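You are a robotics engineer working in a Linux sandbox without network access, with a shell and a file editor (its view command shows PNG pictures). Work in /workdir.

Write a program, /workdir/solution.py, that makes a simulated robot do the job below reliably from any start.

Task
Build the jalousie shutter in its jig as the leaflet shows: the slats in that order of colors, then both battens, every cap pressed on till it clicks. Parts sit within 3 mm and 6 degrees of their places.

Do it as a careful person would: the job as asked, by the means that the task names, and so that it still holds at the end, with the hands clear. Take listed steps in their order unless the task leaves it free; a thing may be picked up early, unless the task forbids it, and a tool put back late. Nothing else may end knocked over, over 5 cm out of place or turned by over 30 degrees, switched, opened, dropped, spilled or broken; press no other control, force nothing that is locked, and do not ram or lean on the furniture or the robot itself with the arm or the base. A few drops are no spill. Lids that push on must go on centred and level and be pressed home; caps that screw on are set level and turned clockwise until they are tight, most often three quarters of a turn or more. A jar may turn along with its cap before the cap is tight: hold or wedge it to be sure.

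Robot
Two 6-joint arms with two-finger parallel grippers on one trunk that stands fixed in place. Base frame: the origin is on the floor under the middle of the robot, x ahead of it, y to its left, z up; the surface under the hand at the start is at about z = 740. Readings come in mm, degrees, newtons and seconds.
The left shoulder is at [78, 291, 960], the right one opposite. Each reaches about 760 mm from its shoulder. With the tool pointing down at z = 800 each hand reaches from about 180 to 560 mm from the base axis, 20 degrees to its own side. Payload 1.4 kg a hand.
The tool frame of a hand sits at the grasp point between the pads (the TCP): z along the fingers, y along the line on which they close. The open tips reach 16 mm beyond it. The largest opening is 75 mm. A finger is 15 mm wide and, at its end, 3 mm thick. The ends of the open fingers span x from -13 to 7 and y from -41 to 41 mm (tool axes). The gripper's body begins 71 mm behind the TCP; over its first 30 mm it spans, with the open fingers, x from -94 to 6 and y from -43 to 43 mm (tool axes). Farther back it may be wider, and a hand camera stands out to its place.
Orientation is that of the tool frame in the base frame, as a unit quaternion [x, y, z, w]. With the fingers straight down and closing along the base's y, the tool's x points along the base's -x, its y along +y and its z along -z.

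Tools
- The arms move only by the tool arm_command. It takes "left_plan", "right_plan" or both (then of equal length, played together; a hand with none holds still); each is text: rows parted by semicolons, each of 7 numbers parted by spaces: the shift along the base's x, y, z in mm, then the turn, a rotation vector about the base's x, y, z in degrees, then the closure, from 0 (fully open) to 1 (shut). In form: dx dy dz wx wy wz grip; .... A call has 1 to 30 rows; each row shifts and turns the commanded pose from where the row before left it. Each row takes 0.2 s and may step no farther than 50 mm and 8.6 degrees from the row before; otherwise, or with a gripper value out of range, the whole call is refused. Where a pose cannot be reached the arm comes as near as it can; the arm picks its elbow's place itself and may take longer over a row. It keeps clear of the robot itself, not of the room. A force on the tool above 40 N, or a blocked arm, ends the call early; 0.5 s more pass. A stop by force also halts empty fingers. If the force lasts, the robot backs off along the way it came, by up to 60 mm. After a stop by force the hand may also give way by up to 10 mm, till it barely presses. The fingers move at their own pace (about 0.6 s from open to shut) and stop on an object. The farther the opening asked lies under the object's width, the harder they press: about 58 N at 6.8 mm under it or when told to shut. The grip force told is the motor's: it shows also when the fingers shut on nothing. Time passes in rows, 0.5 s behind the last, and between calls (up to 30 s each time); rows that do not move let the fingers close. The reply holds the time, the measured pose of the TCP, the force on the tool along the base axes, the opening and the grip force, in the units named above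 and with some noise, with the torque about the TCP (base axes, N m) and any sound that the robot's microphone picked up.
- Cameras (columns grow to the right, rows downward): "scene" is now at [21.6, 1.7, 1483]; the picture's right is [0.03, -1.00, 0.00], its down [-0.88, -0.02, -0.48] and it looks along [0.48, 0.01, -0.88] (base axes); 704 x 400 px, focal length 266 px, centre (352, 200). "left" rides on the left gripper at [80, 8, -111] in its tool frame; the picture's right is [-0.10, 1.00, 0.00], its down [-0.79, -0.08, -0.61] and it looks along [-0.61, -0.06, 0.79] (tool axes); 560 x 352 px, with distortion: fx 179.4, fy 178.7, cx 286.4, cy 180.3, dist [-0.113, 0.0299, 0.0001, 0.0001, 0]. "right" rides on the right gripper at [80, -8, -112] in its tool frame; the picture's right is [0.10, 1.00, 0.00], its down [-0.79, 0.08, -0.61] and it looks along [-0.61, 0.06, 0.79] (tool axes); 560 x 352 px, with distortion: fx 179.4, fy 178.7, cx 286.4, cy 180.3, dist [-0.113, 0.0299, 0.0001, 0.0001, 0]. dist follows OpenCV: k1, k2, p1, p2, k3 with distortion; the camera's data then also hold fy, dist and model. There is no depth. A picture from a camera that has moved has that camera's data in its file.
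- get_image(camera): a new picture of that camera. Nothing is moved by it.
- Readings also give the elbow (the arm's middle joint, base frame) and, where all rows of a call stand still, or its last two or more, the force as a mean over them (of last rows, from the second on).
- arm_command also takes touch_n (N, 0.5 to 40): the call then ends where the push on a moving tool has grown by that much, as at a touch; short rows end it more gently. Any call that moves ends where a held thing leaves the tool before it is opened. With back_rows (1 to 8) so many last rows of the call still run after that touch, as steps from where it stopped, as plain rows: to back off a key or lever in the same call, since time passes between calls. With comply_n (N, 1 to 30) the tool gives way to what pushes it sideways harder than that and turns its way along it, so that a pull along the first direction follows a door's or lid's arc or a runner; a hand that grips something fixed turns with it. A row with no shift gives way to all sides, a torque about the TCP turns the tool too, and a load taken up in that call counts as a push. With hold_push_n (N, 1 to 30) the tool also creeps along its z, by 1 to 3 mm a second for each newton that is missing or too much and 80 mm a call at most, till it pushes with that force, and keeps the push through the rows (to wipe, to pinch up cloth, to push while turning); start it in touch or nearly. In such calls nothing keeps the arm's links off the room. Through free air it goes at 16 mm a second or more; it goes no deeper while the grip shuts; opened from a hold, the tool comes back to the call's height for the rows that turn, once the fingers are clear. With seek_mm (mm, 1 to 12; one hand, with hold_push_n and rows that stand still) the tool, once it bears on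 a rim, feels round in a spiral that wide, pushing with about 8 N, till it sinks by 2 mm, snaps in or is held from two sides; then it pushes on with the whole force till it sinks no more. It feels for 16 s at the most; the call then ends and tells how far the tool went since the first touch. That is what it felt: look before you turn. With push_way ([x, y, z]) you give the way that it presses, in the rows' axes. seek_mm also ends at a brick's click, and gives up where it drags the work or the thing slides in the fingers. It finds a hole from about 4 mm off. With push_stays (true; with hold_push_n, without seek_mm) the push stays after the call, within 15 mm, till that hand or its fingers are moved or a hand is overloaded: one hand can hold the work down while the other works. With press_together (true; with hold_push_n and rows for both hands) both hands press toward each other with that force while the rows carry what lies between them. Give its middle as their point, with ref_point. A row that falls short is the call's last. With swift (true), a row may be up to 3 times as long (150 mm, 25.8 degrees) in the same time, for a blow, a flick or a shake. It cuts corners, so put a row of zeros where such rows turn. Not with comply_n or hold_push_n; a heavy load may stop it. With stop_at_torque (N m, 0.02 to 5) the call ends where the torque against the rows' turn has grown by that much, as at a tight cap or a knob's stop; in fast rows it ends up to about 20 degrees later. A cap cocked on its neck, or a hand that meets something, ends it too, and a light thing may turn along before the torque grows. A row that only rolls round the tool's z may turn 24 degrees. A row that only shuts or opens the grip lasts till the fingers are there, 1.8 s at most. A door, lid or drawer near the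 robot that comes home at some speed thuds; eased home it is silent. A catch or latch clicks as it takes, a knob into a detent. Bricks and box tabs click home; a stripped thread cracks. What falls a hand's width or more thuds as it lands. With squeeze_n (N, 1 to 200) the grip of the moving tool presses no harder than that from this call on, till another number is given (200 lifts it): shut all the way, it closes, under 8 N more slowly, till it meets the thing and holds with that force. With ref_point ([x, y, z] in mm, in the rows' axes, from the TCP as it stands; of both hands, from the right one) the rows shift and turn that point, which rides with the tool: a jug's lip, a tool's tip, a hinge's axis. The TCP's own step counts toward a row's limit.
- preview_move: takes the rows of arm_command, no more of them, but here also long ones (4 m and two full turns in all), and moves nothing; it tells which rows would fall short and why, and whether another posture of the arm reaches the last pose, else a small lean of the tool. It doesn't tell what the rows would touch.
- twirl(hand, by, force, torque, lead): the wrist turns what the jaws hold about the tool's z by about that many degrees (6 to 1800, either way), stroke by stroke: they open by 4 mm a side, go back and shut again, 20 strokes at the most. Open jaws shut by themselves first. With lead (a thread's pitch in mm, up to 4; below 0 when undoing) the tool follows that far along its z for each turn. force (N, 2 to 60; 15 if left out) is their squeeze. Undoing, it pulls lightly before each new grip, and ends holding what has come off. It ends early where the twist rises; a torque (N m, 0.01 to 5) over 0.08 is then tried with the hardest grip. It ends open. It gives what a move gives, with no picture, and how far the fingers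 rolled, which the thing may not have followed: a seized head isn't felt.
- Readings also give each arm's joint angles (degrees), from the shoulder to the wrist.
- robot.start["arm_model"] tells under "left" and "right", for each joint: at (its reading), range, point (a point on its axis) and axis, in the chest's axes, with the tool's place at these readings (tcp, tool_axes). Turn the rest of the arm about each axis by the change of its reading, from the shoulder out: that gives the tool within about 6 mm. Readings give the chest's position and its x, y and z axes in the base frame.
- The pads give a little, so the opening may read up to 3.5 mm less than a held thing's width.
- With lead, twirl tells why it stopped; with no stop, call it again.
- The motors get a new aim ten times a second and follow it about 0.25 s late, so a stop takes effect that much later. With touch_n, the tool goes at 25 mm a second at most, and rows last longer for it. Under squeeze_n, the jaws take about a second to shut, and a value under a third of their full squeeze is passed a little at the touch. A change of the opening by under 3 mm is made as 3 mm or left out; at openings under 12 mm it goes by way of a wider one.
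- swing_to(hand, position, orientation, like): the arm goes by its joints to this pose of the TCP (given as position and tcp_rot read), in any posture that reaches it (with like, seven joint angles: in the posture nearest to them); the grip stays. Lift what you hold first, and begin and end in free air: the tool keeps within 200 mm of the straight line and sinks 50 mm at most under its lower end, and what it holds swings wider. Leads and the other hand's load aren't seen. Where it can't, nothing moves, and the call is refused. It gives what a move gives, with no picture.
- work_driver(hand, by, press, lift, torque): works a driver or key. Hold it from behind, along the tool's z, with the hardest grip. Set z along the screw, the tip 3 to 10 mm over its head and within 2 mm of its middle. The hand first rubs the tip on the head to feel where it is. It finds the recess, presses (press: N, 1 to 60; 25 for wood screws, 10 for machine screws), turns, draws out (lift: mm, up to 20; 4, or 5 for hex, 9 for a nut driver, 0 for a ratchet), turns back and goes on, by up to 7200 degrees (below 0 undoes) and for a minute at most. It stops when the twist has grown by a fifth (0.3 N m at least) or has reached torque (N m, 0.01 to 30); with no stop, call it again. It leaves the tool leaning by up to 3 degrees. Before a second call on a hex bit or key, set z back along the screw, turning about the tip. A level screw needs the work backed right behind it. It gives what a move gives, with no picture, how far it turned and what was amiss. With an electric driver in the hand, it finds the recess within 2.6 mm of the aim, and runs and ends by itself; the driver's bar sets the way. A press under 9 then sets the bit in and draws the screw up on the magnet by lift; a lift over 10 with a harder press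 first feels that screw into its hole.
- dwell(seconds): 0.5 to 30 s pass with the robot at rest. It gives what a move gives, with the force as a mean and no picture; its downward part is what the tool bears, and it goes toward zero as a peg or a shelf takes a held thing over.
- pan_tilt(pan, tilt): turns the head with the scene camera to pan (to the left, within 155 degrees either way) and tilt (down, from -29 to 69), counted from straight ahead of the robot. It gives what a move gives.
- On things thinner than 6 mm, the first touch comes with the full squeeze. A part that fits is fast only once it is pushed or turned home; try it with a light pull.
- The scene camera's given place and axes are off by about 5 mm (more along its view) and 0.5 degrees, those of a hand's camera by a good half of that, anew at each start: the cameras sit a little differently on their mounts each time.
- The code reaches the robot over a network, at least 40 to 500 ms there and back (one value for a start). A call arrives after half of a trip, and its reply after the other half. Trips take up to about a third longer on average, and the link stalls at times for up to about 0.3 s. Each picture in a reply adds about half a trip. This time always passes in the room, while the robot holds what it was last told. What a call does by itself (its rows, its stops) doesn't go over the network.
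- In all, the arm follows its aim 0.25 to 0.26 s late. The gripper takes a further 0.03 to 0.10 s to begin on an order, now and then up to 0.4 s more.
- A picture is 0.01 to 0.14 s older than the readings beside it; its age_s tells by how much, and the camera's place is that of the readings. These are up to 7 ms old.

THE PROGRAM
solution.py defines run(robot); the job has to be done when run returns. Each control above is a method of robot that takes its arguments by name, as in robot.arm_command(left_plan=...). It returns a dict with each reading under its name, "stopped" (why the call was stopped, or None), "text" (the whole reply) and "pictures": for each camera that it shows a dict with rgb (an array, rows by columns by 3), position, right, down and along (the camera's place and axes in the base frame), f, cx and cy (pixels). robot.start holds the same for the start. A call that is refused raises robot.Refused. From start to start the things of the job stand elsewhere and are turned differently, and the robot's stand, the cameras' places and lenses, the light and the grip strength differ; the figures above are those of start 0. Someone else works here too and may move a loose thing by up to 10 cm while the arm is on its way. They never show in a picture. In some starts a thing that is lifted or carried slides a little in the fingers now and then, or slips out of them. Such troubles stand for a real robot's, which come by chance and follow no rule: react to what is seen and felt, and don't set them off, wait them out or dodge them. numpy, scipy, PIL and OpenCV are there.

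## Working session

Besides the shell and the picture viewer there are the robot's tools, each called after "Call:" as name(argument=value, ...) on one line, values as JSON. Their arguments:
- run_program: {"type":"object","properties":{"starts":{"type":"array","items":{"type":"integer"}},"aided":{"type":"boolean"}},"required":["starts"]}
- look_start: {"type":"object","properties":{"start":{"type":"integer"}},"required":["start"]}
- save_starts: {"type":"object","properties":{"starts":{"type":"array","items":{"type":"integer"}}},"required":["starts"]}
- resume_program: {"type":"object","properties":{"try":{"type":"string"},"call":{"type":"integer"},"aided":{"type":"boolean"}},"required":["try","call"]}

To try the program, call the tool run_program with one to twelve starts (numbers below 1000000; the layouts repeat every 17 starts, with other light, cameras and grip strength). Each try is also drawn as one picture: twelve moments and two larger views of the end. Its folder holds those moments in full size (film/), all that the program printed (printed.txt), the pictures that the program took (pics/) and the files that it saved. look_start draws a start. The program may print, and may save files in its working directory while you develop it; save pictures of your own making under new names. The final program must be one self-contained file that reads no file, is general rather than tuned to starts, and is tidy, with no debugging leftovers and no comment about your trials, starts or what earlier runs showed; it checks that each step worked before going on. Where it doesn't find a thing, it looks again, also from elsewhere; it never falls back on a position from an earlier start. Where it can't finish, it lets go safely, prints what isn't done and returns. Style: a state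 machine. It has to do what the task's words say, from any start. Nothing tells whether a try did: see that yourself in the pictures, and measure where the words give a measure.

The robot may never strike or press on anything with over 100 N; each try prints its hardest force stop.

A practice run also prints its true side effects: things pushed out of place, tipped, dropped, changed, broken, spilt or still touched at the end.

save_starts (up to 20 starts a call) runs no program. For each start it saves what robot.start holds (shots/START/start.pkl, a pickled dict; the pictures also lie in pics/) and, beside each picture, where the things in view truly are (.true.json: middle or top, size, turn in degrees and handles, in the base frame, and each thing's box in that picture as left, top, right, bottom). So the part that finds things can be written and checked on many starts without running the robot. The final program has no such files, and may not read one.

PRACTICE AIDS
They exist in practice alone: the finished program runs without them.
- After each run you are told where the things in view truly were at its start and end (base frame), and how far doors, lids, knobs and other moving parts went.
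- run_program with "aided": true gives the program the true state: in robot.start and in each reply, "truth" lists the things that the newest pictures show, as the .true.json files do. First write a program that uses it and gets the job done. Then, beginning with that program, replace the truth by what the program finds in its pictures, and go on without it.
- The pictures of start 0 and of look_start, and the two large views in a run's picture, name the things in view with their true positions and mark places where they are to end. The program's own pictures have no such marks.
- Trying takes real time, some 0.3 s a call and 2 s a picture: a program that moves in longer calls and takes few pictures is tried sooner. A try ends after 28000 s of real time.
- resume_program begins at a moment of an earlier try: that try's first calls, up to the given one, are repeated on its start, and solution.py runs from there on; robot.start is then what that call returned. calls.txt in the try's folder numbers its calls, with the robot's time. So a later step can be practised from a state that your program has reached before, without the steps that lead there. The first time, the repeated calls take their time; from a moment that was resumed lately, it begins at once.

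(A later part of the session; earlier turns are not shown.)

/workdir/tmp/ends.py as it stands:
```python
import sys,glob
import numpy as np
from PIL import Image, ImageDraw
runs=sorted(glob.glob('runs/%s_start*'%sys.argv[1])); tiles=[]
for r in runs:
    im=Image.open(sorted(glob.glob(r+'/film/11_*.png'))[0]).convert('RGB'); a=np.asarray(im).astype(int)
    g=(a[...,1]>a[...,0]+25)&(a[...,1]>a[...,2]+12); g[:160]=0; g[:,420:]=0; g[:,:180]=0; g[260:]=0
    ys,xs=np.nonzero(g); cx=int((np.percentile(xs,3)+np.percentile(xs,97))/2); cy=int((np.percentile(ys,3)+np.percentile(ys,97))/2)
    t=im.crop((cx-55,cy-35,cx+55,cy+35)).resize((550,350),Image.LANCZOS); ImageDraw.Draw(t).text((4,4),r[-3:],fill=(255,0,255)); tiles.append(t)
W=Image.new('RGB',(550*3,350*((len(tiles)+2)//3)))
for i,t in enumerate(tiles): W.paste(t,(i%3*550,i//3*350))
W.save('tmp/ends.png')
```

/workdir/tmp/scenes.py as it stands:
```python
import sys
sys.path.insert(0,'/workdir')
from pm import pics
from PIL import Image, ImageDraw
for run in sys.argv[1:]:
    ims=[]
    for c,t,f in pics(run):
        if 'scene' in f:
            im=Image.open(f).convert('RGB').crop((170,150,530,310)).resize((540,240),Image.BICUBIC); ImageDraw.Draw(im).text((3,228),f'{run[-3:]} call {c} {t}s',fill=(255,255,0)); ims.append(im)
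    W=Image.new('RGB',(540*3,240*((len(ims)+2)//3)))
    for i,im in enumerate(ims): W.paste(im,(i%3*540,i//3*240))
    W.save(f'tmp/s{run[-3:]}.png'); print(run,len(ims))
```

View /workdir/tmp/s233.png

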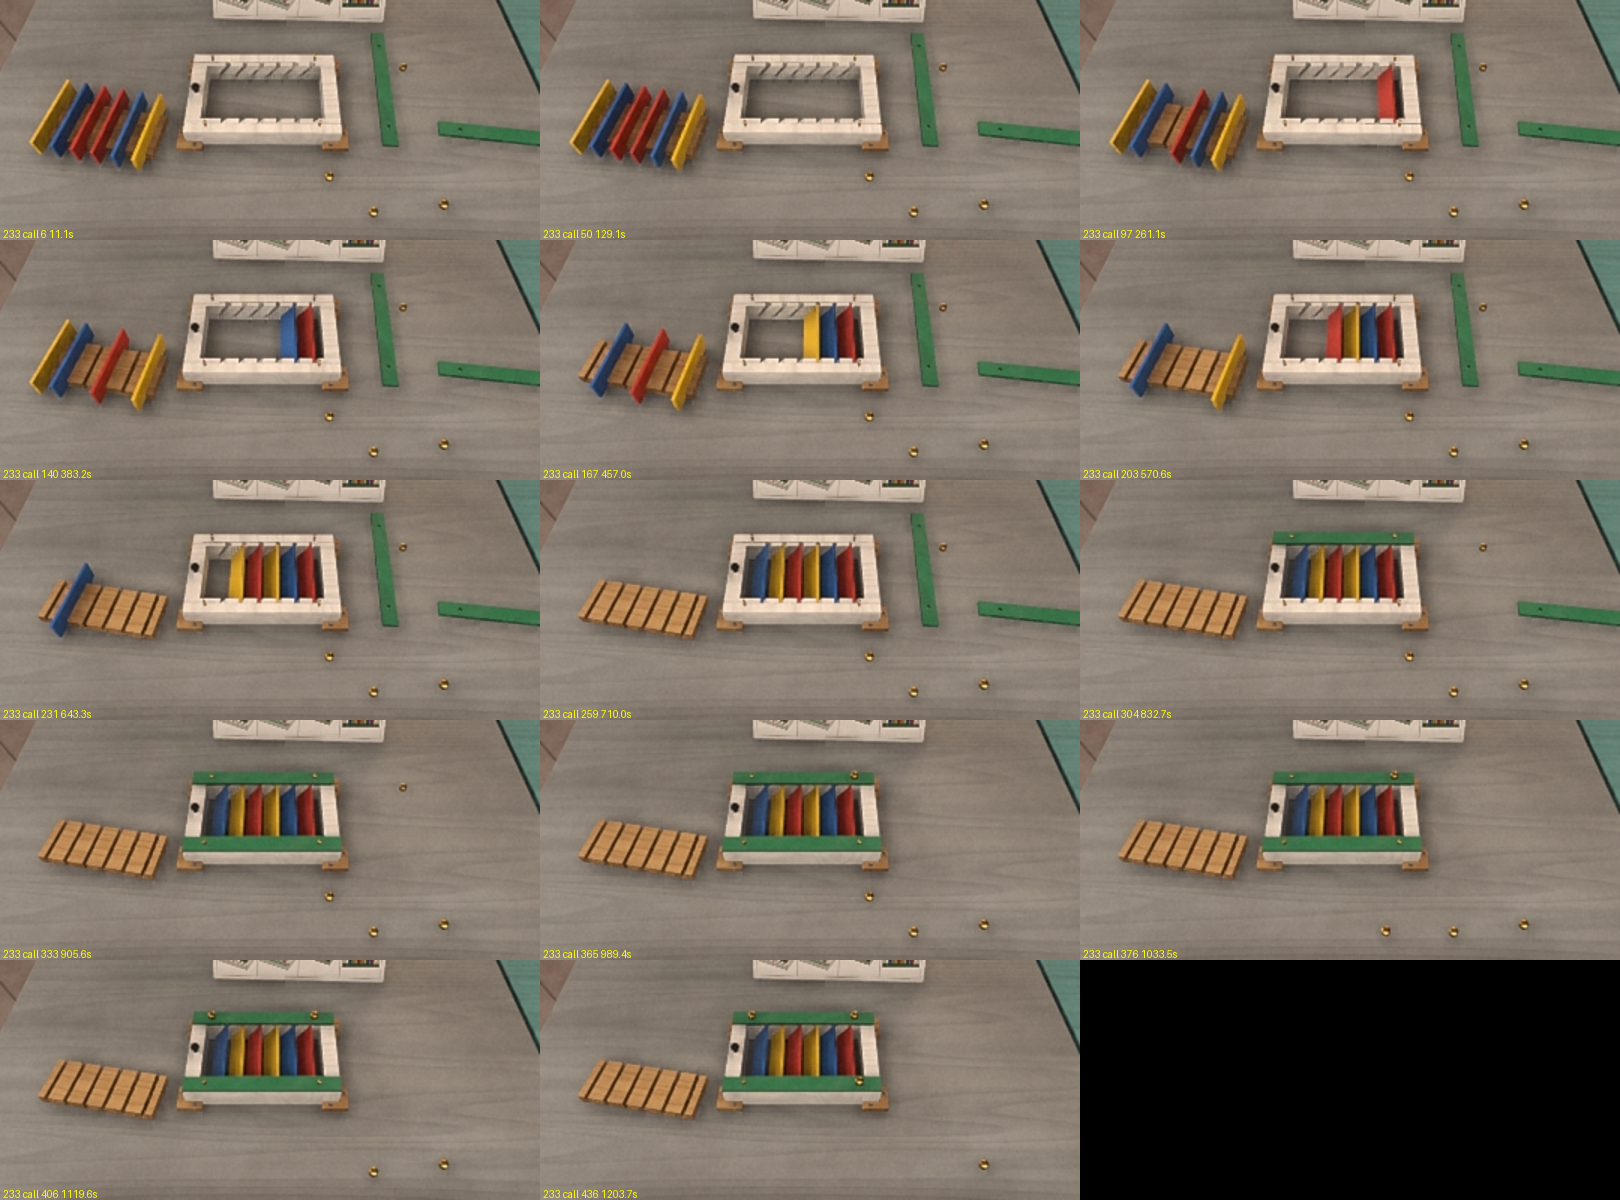

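View /workdir/tmp/s234.png

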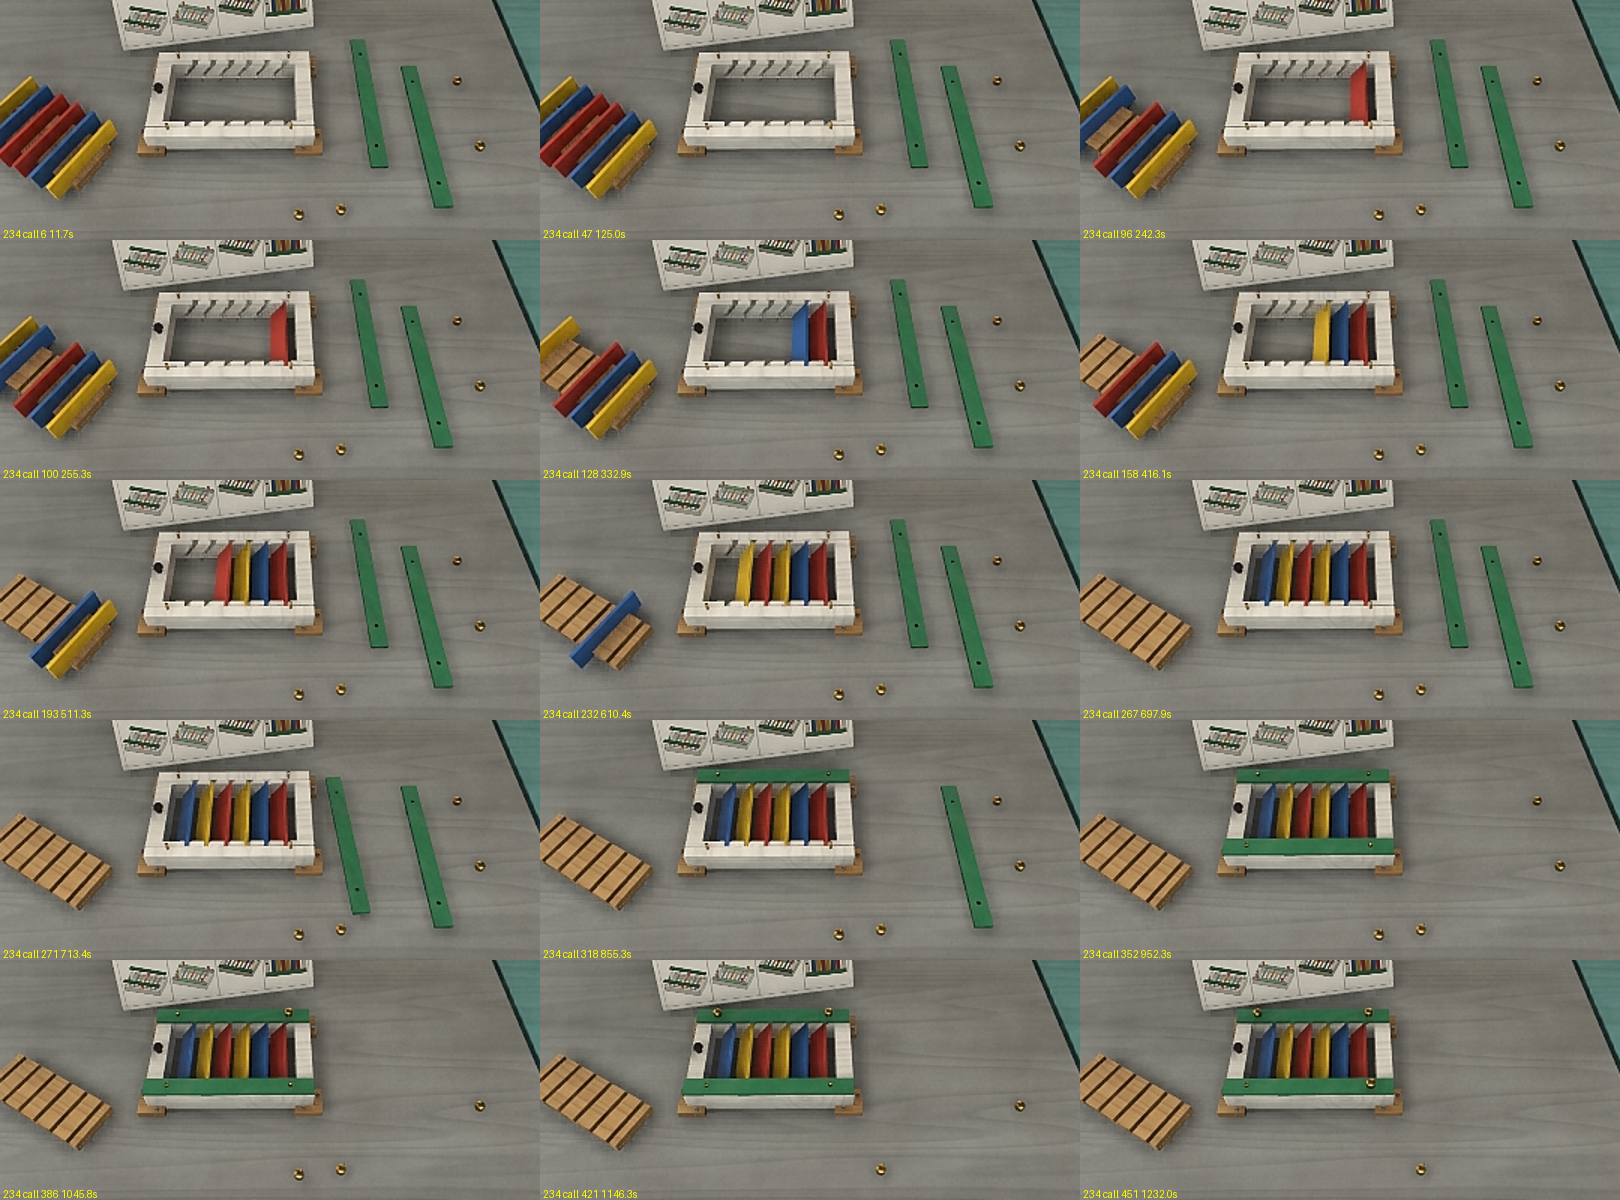

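View /workdir/tmp/s235.png

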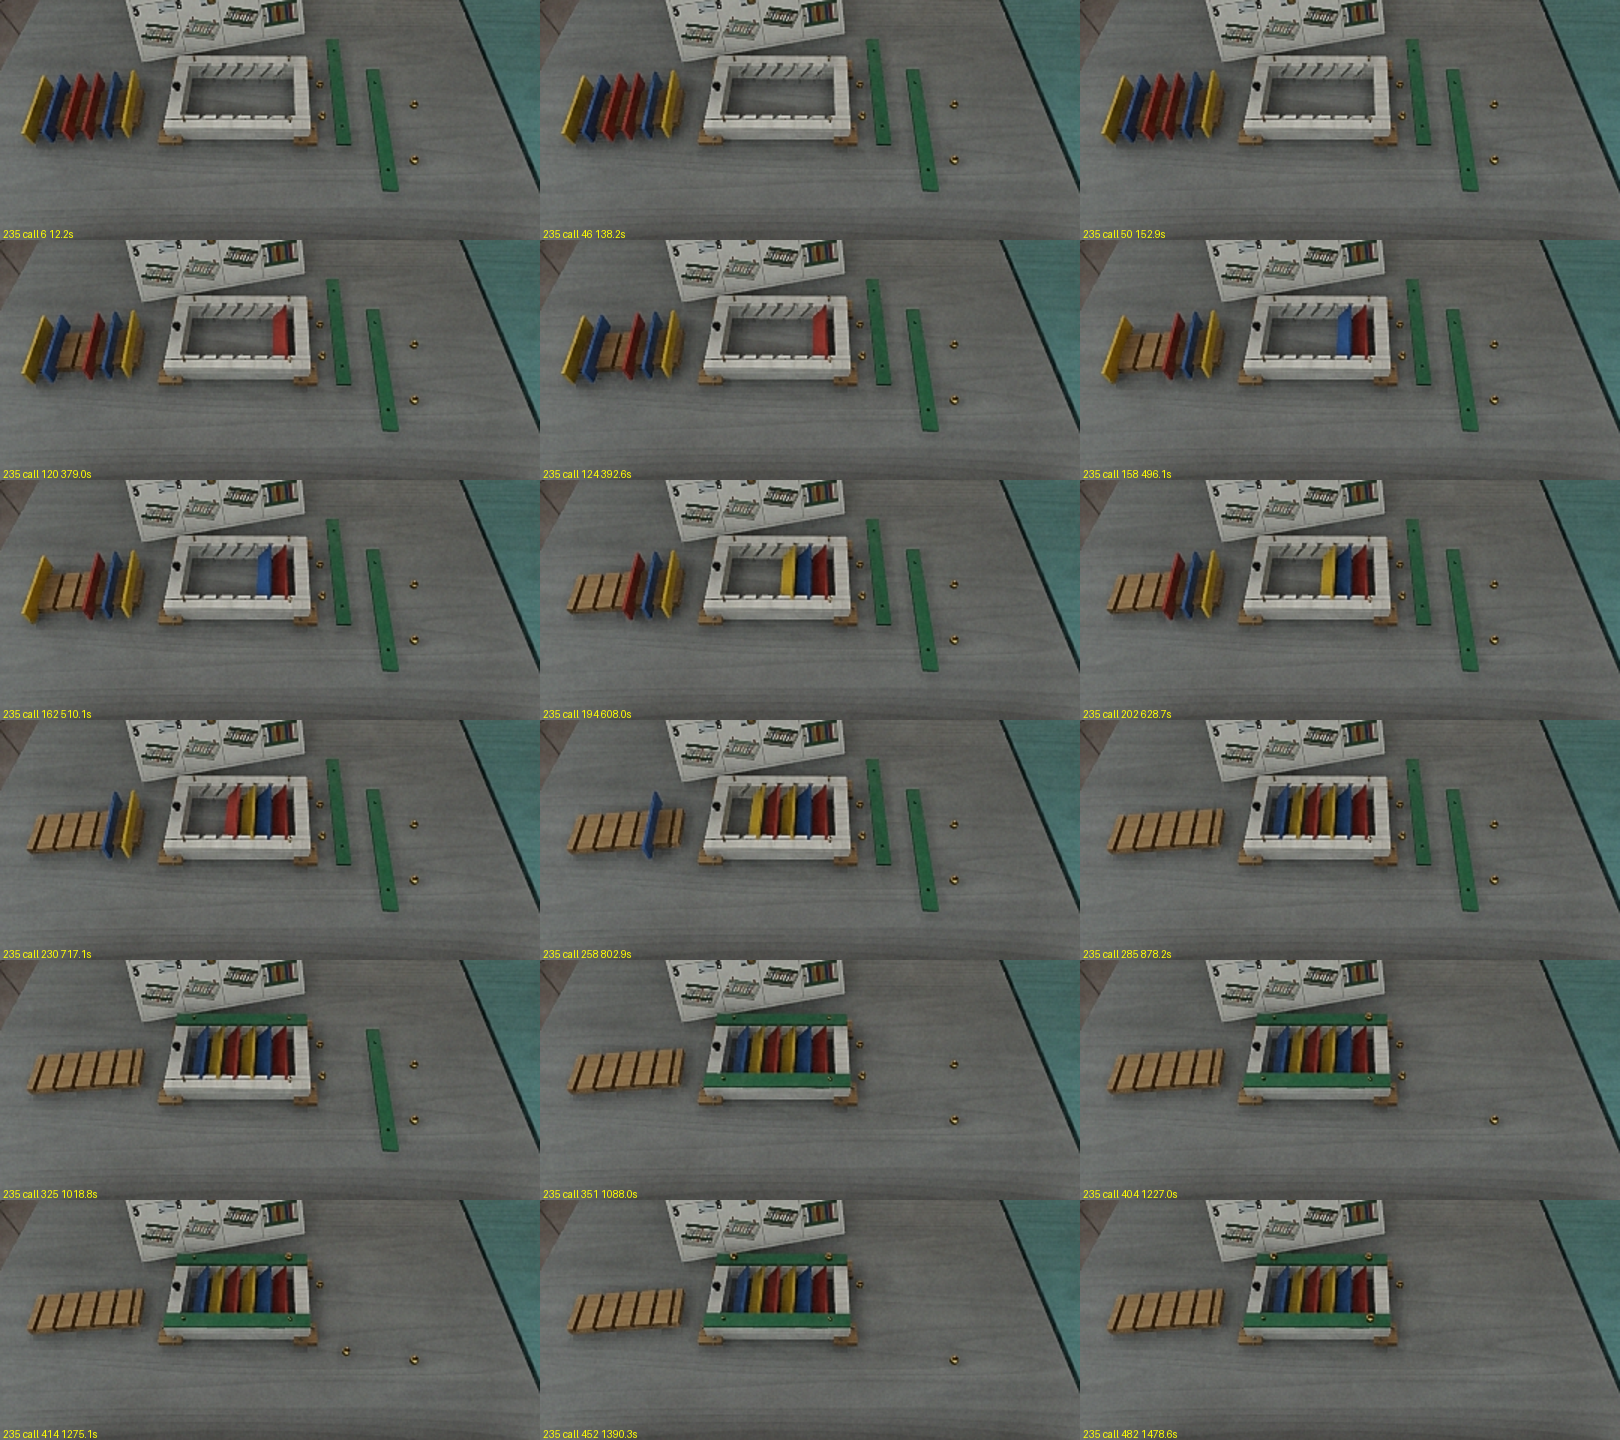

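View /workdir/tmp/s236.png

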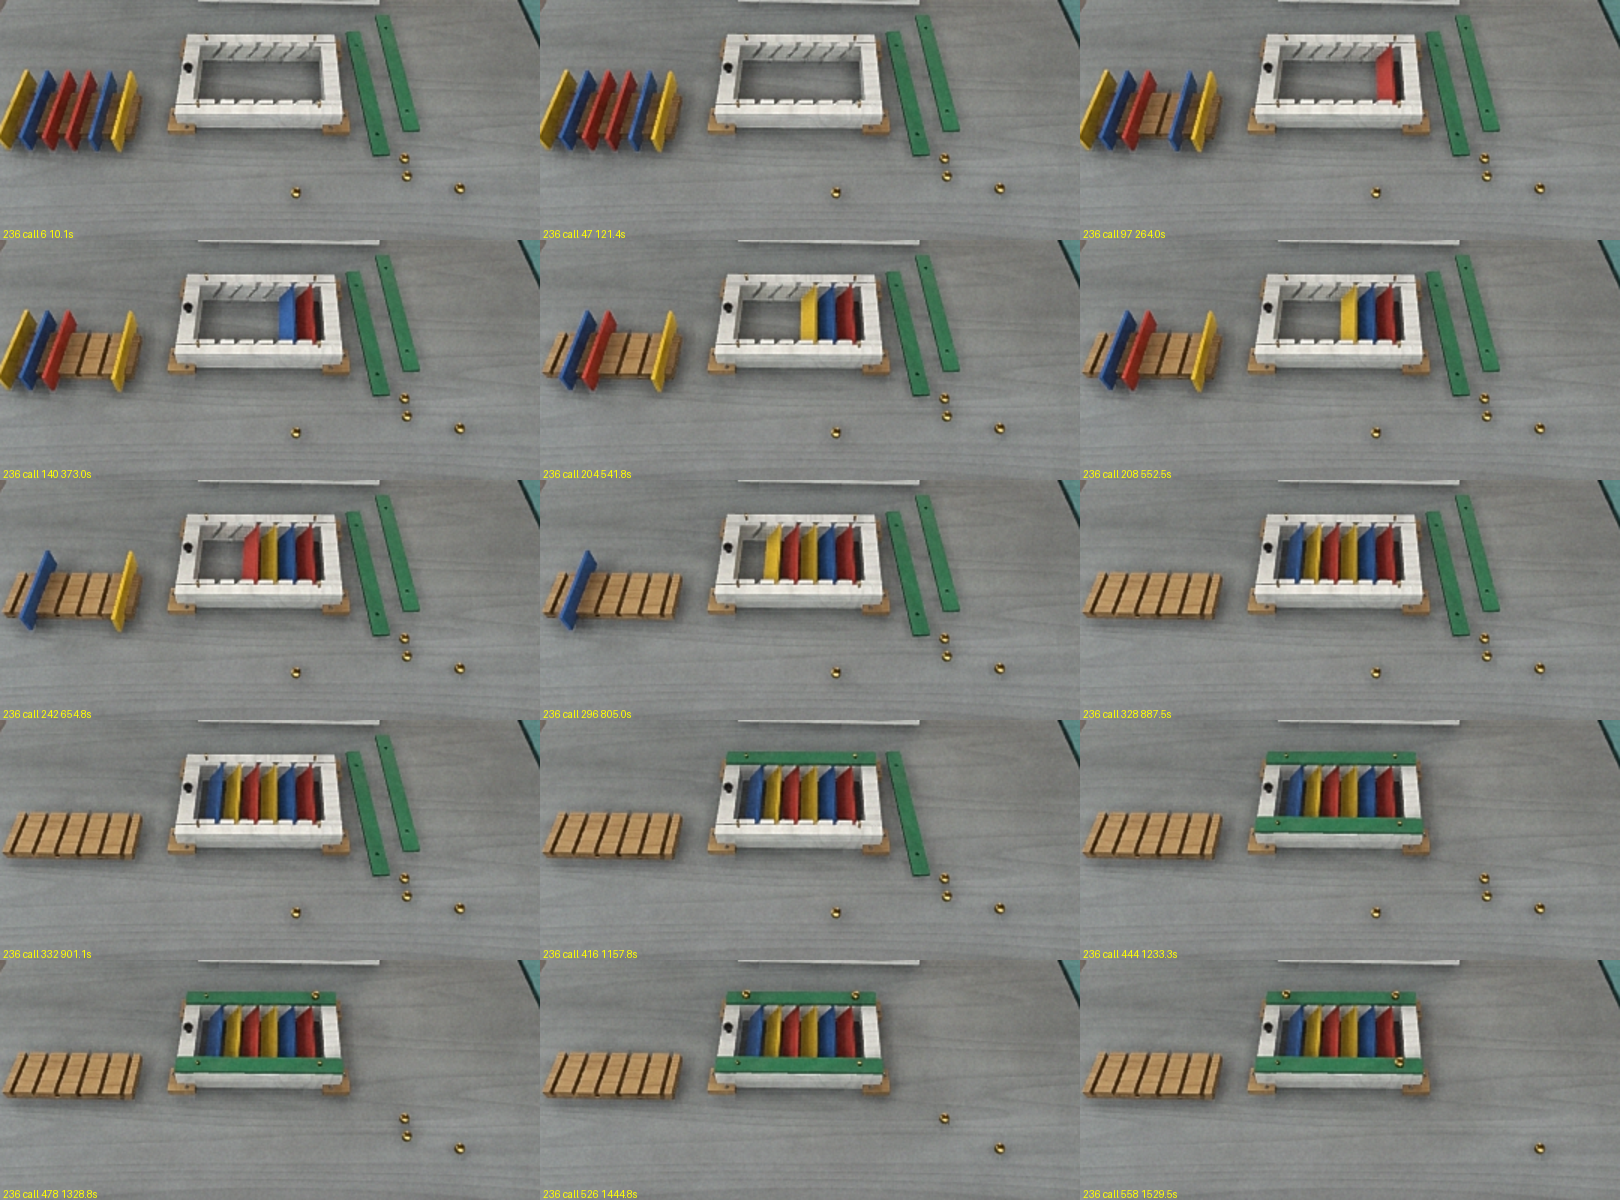

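Call:
run_program(starts=[241,242,243,244,245,258,261,262])

```text
start 241: the program ran to its end; ended at 1558 s after 568 calls; force stops 0; side effects: none; picture: runs/041_start241/film.png
truly, at the start (base frame, mm): blue slat middle [446.0, 404.0, 771.0], turned -101.0 degrees; yellow slat middle [476.0, 561.0, 771.0], turned -101.0 degrees; red slat middle [454.0, 443.0, 771.0], turned -101.0 degrees; yellow slat middle [439.0, 364.0, 771.0], turned -101.0 degrees; blue slat middle [468.0, 522.0, 771.0], turned -101.0 degrees; red slat middle [461.0, 482.0, 771.0], turned -101.0 degrees; green batten middle [628.0, -76.0, 744.0], turned 3.0 degrees; green batten middle [535.0, -160.0, 744.0], turned -2.0 degrees; brass dome cap middle [547.0, -259.0, 747.0], turned 142.0 degrees; brass dome cap middle [328.0, -125.0, 747.0], turned -122.0 degrees; shutter frame middle [595.0, 130.0, 773.0], turned -90.0 degrees; slat holder middle [457.0, 463.0, 751.0], turned -101.0 degrees
truly, at the end (base frame, mm): blue slat middle [594.0, 220.0, 765.0], turned -90.0 degrees; yellow slat middle [594.0, 112.0, 765.0], turned -90.0 degrees; red slat middle [594.0, 148.0, 765.0], turned -90.0 degrees; yellow slat middle [594.0, 184.0, 765.0], turned -90.0 degrees; blue slat middle [594.0, 76.0, 765.0], turned -90.0 degrees; red slat middle [593.0, 40.0, 765.0], turned -90.0 degrees; green batten middle [511.0, 130.0, 792.0], turned 90.0 degrees; green batten middle [676.0, 128.0, 792.0], turned 90.0 degrees; brass dome cap middle [677.0, 239.0, 803.0], turned -25.0 degrees; brass dome cap middle [512.0, 19.0, 803.0], turned 81.0 degrees; brass dome cap middle [677.0, 19.0, 803.0], turned -37.0 degrees; brass dome cap middle [512.0, 239.0, 803.0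], turned -151.0 degrees; slat holder middle [457.0, 462.0, 751.0], turned -101.0 degrees
the leaflet shows, from the right: red, blue, yellow, red, yellow, blue
present: the hand has no room with the part as it sits
pick: stopped in row 9 (right hand): the held thing left the tool; the commanded pose is now the measured one
the shutter is built

start 242: the program ran to its end; ended at 1812 s after 660 calls; force stops 0; side effects: none; picture: runs/041_start242/film.png
truly, at the start (base frame, mm): blue slat middle [423.0, 426.0, 771.0], turned -127.0 degrees; yellow slat middle [520.0, 553.0, 771.0], turned -127.0 degrees; red slat middle [447.0, 458.0, 771.0], turned -127.0 degrees; yellow slat middle [399.0, 395.0, 771.0], turned -127.0 degrees; blue slat middle [496.0, 522.0, 771.0], turned -127.0 degrees; red slat middle [472.0, 490.0, 771.0], turned -127.0 degrees; green batten middle [381.0, -308.0, 744.0], turned -178.0 degrees; green batten middle [429.0, -130.0, 744.0], turned 179.0 degrees; brass dome cap middle [628.0, -338.0, 747.0], turned -180.0 degrees; brass dome cap middle [574.0, -198.0, 747.0], turned -137.0 degrees; brass dome cap middle [375.0, -9.0, 747.0], turned 62.0 degrees; shutter frame middle [595.0, 130.0, 773.0], turned -90.0 degrees; slat holder middle [459.0, 474.0, 751.0], turned -127.0 degrees
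truly, at the end (base frame, mm): blue slat middle [594.0, 76.0, 765.0], turned -90.0 degrees; yellow slat middle [594.0, 112.0, 765.0], turned -90.0 degrees; red slat middle [594.0, 40.0, 765.0], turned -90.0 degrees; yellow slat middle [593.0, 184.0, 765.0], turned -90.0 degrees; blue slat middle [594.0, 220.0, 765.0], turned -90.0 degrees; red slat middle [595.0, 148.0, 765.0], turned -90.0 degrees; green batten middle [512.0, 129.0, 792.0], turned -90.0 degrees; green batten middle [677.0, 129.0, 792.0], turned 90.0 degrees; brass dome cap middle [512.0, 19.0, 803.0], turned -114.0 degrees; brass dome cap middle [512.0, 239.0, 803.0], turned -108.0 degrees; brass dome cap middle [677.0, 239.0, 803.0], turned 50.0 degrees; brass dome cap middle [677.0, 19.0, 803.0], turned 130.0 degrees; slat holder middle [460.0, 474.0, 751.0], turned -127.0 degrees; yellow fork post middle [650.0, -675.0, 835.0], turned -90.0 degrees
the leaflet shows, from the right: red, blue, yellow, red, yellow, blue
insert: the far batten does not go in
insert: the far batten does not go in
insert: the far batten does not go in
the shutter is built

start 243: the program ran to its end; ended at 1346 s after 536 calls; force stops 0; side effects: none; picture: runs/041_start243/film.png
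truly, at the start (base frame, mm): blue slat middle [508.0, 323.0, 771.0], turned -77.0 degrees; yellow slat middle [471.0, 479.0, 771.0], turned -77.0 degrees; red slat middle [499.0, 362.0, 771.0], turned -77.0 degrees; yellow slat middle [517.0, 284.0, 771.0], turned -77.0 degrees; blue slat middle [481.0, 440.0, 771.0], turned -77.0 degrees; red slat middle [490.0, 401.0, 771.0], turned -77.0 degrees; green batten middle [548.0, -175.0, 744.0], turned 171.0 degrees; green batten middle [697.0, -286.0, 744.0], turned -175.0 degrees; brass dome cap middle [591.0, -397.0, 747.0], turned -122.0 degrees; brass dome cap middle [627.0, -456.0, 747.0], turned 86.0 degrees; brass dome cap middle [544.0, -408.0, 747.0], turned 21.0 degrees; brass dome cap middle [669.0, -384.0, 747.0], turned 29.0 degrees; slat holder middle [494.0, 381.0, 751.0], turned -77.0 degrees
truly, at the end (base frame, mm): blue slat middle [595.0, 121.0, 765.0], turned -90.0 degrees; yellow slat middle [595.0, 85.0, 765.0], turned -90.0 degrees; red slat middle [596.0, 49.0, 765.0], turned -90.0 degrees; yellow slat middle [595.0, 13.0, 765.0], turned -90.0 degrees; blue slat middle [595.0, -23.0, 765.0], turned -90.0 degrees; red slat middle [595.0, -59.0, 765.0], turned -90.0 degrees; green batten middle [679.0, 29.0, 792.0], turned 90.0 degrees; green batten middle [513.0, 31.0, 792.0], turned -90.0 degrees; brass dome cap middle [513.0, -80.0, 803.0], turned -76.0 degrees; brass dome cap middle [678.0, -80.0, 803.0], turned 120.0 degrees; brass dome cap middle [678.0, 140.0, 803.0], turned -149.0 degrees; brass dome cap middle [513.0, 140.0, 803.0], turned 95.0 degrees; slat holder middle [494.0, 381.0, 751.0], turned -77.0 degrees
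the leaflet shows, from the right: red, blue, yellow, red, yellow, blue
pick: the ends of the part are not seen where they should be
pick: the ends of the part are not seen where they should be
the shutter is built

start 244: the program ran to its end; ended at 1519 s after 545 calls; force stops 0; side effects: none; picture: runs/041_start244/film.png
truly, at the start (base frame, mm): blue slat middle [503.0, 231.0, 771.0], turned -79.0 degrees; yellow slat middle [473.0, 388.0, 771.0], turned -79.0 degrees; red slat middle [495.0, 271.0, 771.0], turned -79.0 degrees; yellow slat middle [511.0, 192.0, 771.0], turned -79.0 degrees; blue slat middle [480.0, 349.0, 771.0], turned -79.0 degrees; red slat middle [488.0, 310.0, 771.0], turned -79.0 degrees; green batten middle [609.0, -254.0, 744.0], turned 0.0 degrees; green batten middle [536.0, -315.0, 744.0], turned -1.0 degrees; brass dome cap middle [418.0, -389.0, 747.0], turned 72.0 degrees; brass dome cap middle [401.0, -101.0, 747.0], turned 85.0 degrees; brass dome cap middle [720.0, -121.0, 747.0], turned -16.0 degrees; brass dome cap middle [522.0, -388.0, 747.0], turned 58.0 degrees; slat holder middle [492.0, 290.0, 751.0], turned -79.0 degrees
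truly, at the end (base frame, mm): blue slat middle [546.0, 71.0, 765.0], turned -90.0 degrees; yellow slat middle [545.0, 35.0, 765.0], turned -90.0 degrees; red slat middle [546.0, -109.0, 765.0], turned 90.0 degrees; yellow slat middle [546.0, -37.0, 765.0], turned -90.0 degrees; blue slat middle [547.0, -73.0, 765.0], turned -90.0 degrees; red slat middle [546.0, -1.0, 765.0], turned -90.0 degrees; green batten middle [464.0, -20.0, 792.0], turned 90.0 degrees; green batten middle [628.0, -20.0, 792.0], turned 90.0 degrees; brass dome cap middle [463.0, -130.0, 803.0], turned 178.0 degrees; brass dome cap middle [463.0, 90.0, 803.0], turned 53.0 degrees; brass dome cap middle [628.0, 90.0, 803.0], turned 132.0 degrees; brass dome cap middle [628.0, -130.0, 803.0], turned 126.0 degrees; slat holder middle [492.0, 290.0, 751.0], turned -79.0 degrees
the leaflet shows, from the right: red, blue, yellow, red, yellow, blue
present: the hand has no room with the part as it sits
pick: the part is not where it was seen
the shutter is built

start 245: the program ran to its end; ended at 1808 s after 676 calls; force stops 0; side effects: none; picture: runs/041_start245/film.png
truly, at the start (base frame, mm): blue slat middle [391.0, 206.0, 771.0], turned -127.0 degrees; yellow slat middle [488.0, 333.0, 771.0], turned -127.0 degrees; red slat middle [416.0, 237.0, 771.0], turned -127.0 degrees; yellow slat middle [367.0, 174.0, 771.0], turned -127.0 degrees; blue slat middle [464.0, 301.0, 771.0], turned -127.0 degrees; red slat middle [440.0, 269.0, 771.0], turned -127.0 degrees; green batten middle [587.0, -317.0, 744.0], turned -5.0 degrees; green batten middle [441.0, -448.0, 744.0], turned -9.0 degrees; brass dome cap middle [460.0, -564.0, 747.0], turned 65.0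 degrees; brass dome cap middle [671.0, -414.0, 747.0], turned -39.0 degrees; brass dome cap middle [558.0, -252.0, 747.0], turned -174.0 degrees; slat holder middle [428.0, 253.0, 751.0], turned -127.0 degrees; shutter frame middle [595.0, -70.0, 773.0], turned -90.0 degrees
truly, at the end (base frame, mm): blue slat middle [595.0, 21.0, 765.0], turned -90.0 degrees; yellow slat middle [597.0, -15.0, 765.0], turned 90.0 degrees; red slat middle [596.0, -51.0, 765.0], turned -90.0 degrees; yellow slat middle [596.0, -87.0, 765.0], turned -90.0 degrees; blue slat middle [597.0, -123.0, 765.0], turned -90.0 degrees; red slat middle [595.0, -159.0, 765.0], turned -90.0 degrees; green batten middle [678.0, -69.0, 792.0], turned 90.0 degrees; green batten middle [513.0, -70.0, 792.0], turned 90.0 degrees; brass dome cap middle [678.0, 41.0, 803.0], turned -110.0 degrees; brass dome cap middle [513.0, 41.0, 803.0], turned 25.0 degrees; brass dome cap middle [678.0, -179.0, 803.0], turned -17.0 degrees; brass dome cap middle [513.0, -179.0, 803.0], turned 133.0 degrees; slat holder middle [428.0, 253.0, 751.0], turned -127.0 degrees
the leaflet shows, from the right: red, blue, yellow, red, yellow, blue
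align: the hand has no room with the part as it sits
align: the part is not seen in the hand
the shutter is built

start 258: the program ran to its end; ended at 2415 s after 756 calls; force stops 0; side effects: none; picture: runs/041_start258/film.png
truly, at the start (base frame, mm): blue slat middle [446.0, 404.0, 771.0], turned -101.0 degrees; yellow slat middle [476.0, 561.0, 771.0], turned -101.0 degrees; red slat middle [454.0, 443.0, 771.0], turned -101.0 degrees; yellow slat middle [439.0, 364.0, 771.0], turned -101.0 degrees; blue slat middle [468.0, 522.0, 771.0], turned -101.0 degrees; red slat middle [461.0, 482.0, 771.0], turned -101.0 degrees; green batten middle [628.0, -76.0, 744.0], turned 3.0 degrees; green batten middle [535.0, -160.0, 744.0], turned -2.0 degrees; brass dome cap middle [547.0, -259.0, 747.0], turned 142.0 degrees; brass dome cap middle [773.0, -267.0, 747.0], turned 26.0 degrees; brass dome cap middle [328.0, -125.0, 747.0], turned -122.0 degrees; slat holder middle [457.0, 463.0, 751.0], turned -101.0 degrees; shutter frame middle [595.0, 130.0, 773.0], turned -90.0 degrees
truly, at the end (base frame, mm): blue slat middle [594.0, 221.0, 765.0], turned -90.0 degrees; yellow slat middle [594.0, 113.0, 765.0], turned -90.0 degrees; red slat middle [594.0, 149.0, 765.0], turned -90.0 degrees; yellow slat middle [594.0, 185.0, 765.0], turned -90.0 degrees; blue slat middle [595.0, 77.0, 765.0], turned -90.0 degrees; red slat middle [594.0, 41.0, 765.0], turned -90.0 degrees; green batten middle [513.0, 130.0, 792.0], turned 90.0 degrees; green batten middle [677.0, 131.0, 792.0], turned 90.0 degrees; brass dome cap middle [677.0, 240.0, 803.0], turned -18.0 degrees; brass dome cap middle [512.0, 21.0, 803.0], turned 84.0 degrees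; brass dome cap middle [677.0, 20.0, 803.0], turned -33.0 degrees; brass dome cap middle [512.0, 241.0, 803.0], turned -119.0 degrees; slat holder middle [457.0, 463.0, 751.0], turned -101.0 degrees
the leaflet shows, from the right: red, blue, yellow, red, yellow, blue
insert: the far batten does not go in
insert: the far batten does not go in
pick: the part is not where it was seen
pick: the part is not where it was seen
pick: the part is not where it was seen
pick: the part is not where it was seen
pick: the part is not where it was seen
pick: the part is not where it was seen
pick: the part is not where it was seen
pick: the part is not where it was seen
the shutter is built

start 261: the program ran to its end; ended at 1411 s after 530 calls; force stops 0; side effects: none; picture: runs/041_start261/film.png
truly, at the start (base frame, mm): blue slat middle [503.0, 231.0, 771.0], turned -79.0 degrees; yellow slat middle [473.0, 388.0, 771.0], turned -79.0 degrees; red slat middle [495.0, 271.0, 771.0], turned -79.0 degrees; yellow slat middle [511.0, 192.0, 771.0], turned -79.0 degrees; blue slat middle [480.0, 349.0, 771.0], turned -79.0 degrees; red slat middle [488.0, 310.0, 771.0], turned -79.0 degrees; green batten middle [609.0, -254.0, 744.0], turned 0.0 degrees; green batten middle [536.0, -315.0, 744.0], turned -1.0 degrees; brass dome cap middle [418.0, -389.0, 747.0], turned 72.0 degrees; brass dome cap middle [401.0, -101.0, 747.0], turned 85.0 degrees; brass dome cap middle [720.0, -121.0, 747.0], turned -16.0 degrees; brass dome cap middle [522.0, -388.0, 747.0], turned 58.0 degrees; shutter frame middle [545.0, -20.0, 773.0], turned -90.0 degrees; slat holder middle [492.0, 290.0, 751.0], turned -79.0 degrees
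truly, at the end (base frame, mm): blue slat middle [546.0, 71.0, 765.0], turned -90.0 degrees; yellow slat middle [546.0, 35.0, 765.0], turned -90.0 degrees; red slat middle [545.0, -1.0, 765.0], turned -90.0 degrees; yellow slat middle [544.0, -37.0, 765.0], turned -90.0 degrees; blue slat middle [544.0, -73.0, 765.0], turned -90.0 degrees; red slat middle [545.0, -109.0, 765.0], turned -90.0 degrees; green batten middle [628.0, -21.0, 792.0], turned 90.0 degrees; green batten middle [463.0, -21.0, 792.0], turned 90.0 degrees; brass dome cap middle [462.0, -130.0, 803.0], turned 177.0 degrees; brass dome cap middle [463.0, 90.0, 803.0], turned 154.0 degrees; brass dome cap middle [628.0, 90.0, 803.0], turned 128.0 degrees; slat holder middle [492.0, 290.0, 751.0], turned -79.0 degrees
the leaflet shows, from the right: red, blue, yellow, red, yellow, blue
insert: slat 4 does not go in
pick: the ends of the part are not seen where they should be
the shutter is built

start 262: the program ran to its end; ended at 1657 s after 634 calls; force stops 0; side effects: none; picture: runs/041_start262/film.png
truly, at the start (base frame, mm): blue slat middle [391.0, 206.0, 771.0], turned -127.0 degrees; yellow slat middle [488.0, 333.0, 771.0], turned -127.0 degrees; red slat middle [416.0, 237.0, 771.0], turned -127.0 degrees; yellow slat middle [367.0, 174.0, 771.0], turned -127.0 degrees; blue slat middle [464.0, 301.0, 771.0], turned -127.0 degrees; red slat middle [440.0, 269.0, 771.0], turned -127.0 degrees; green batten middle [587.0, -317.0, 744.0], turned -5.0 degrees; green batten middle [441.0, -448.0, 744.0], turned -9.0 degrees; brass dome cap middle [460.0, -564.0, 747.0], turned 65.0 degrees; brass dome cap middle [671.0, -414.0, 747.0], turned -39.0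 degrees; slat holder middle [428.0, 253.0, 751.0], turned -127.0 degrees; shutter frame middle [595.0, -70.0, 773.0], turned -90.0 degrees
truly, at the end (base frame, mm): blue slat middle [595.0, 21.0, 765.0], turned -90.0 degrees; yellow slat middle [594.0, -87.0, 765.0], turned -90.0 degrees; red slat middle [596.0, -51.0, 765.0], turned -90.0 degrees; yellow slat middle [595.0, -15.0, 765.0], turned -90.0 degrees; blue slat middle [596.0, -123.0, 765.0], turned -90.0 degrees; red slat middle [595.0, -159.0, 765.0], turned -90.0 degrees; green batten middle [678.0, -70.0, 792.0], turned 90.0 degrees; green batten middle [512.0, -70.0, 792.0], turned 90.0 degrees; brass dome cap middle [678.0, 40.0, 803.0], turned 97.0 degrees; brass dome cap middle [513.0, 41.0, 803.0], turned 50.0 degrees; brass dome cap middle [678.0, -180.0, 803.0], turned -15.0 degrees; brass dome cap middle [513.0, -179.0, 803.0], turned 146.0 degrees; slat holder middle [428.0, 253.0, 751.0], turned -127.0 degrees
the leaflet shows, from the right: red, blue, yellow, red, yellow, blue
hand_over: the part does not sit in the hand as planned
pick: stopped in row 9 (right hand): the held thing left the tool; the commanded pose is now the measured one
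pick: the part is not where it was seen
present: the part is not seen in the hand
align: the part is not seen in the hand
align: the part is not seen in the hand
the shutter is built
```

```bash
cd /workdir && python3 tmp/ends.py 041 && sed -i 's/crop((170,150,530,310)).resize((540,240)/crop((230,130,530,310)).resize((400,240)/; s/(540\*3,240\*((len(ims)+2)\/\/3))/(400*4,240*((len(ims)+3)\/\/4))/; s/(i%3\*540,i\/\/3\*240)/(i%4*400,i\/\/4*240)/' tmp/scenes.py && python3 tmp/scenes.py 041_start258 041_start262 041_start241 041_start244
```

```text
041_start258 24
041_start262 16
041_start241 17
041_start244 15
```

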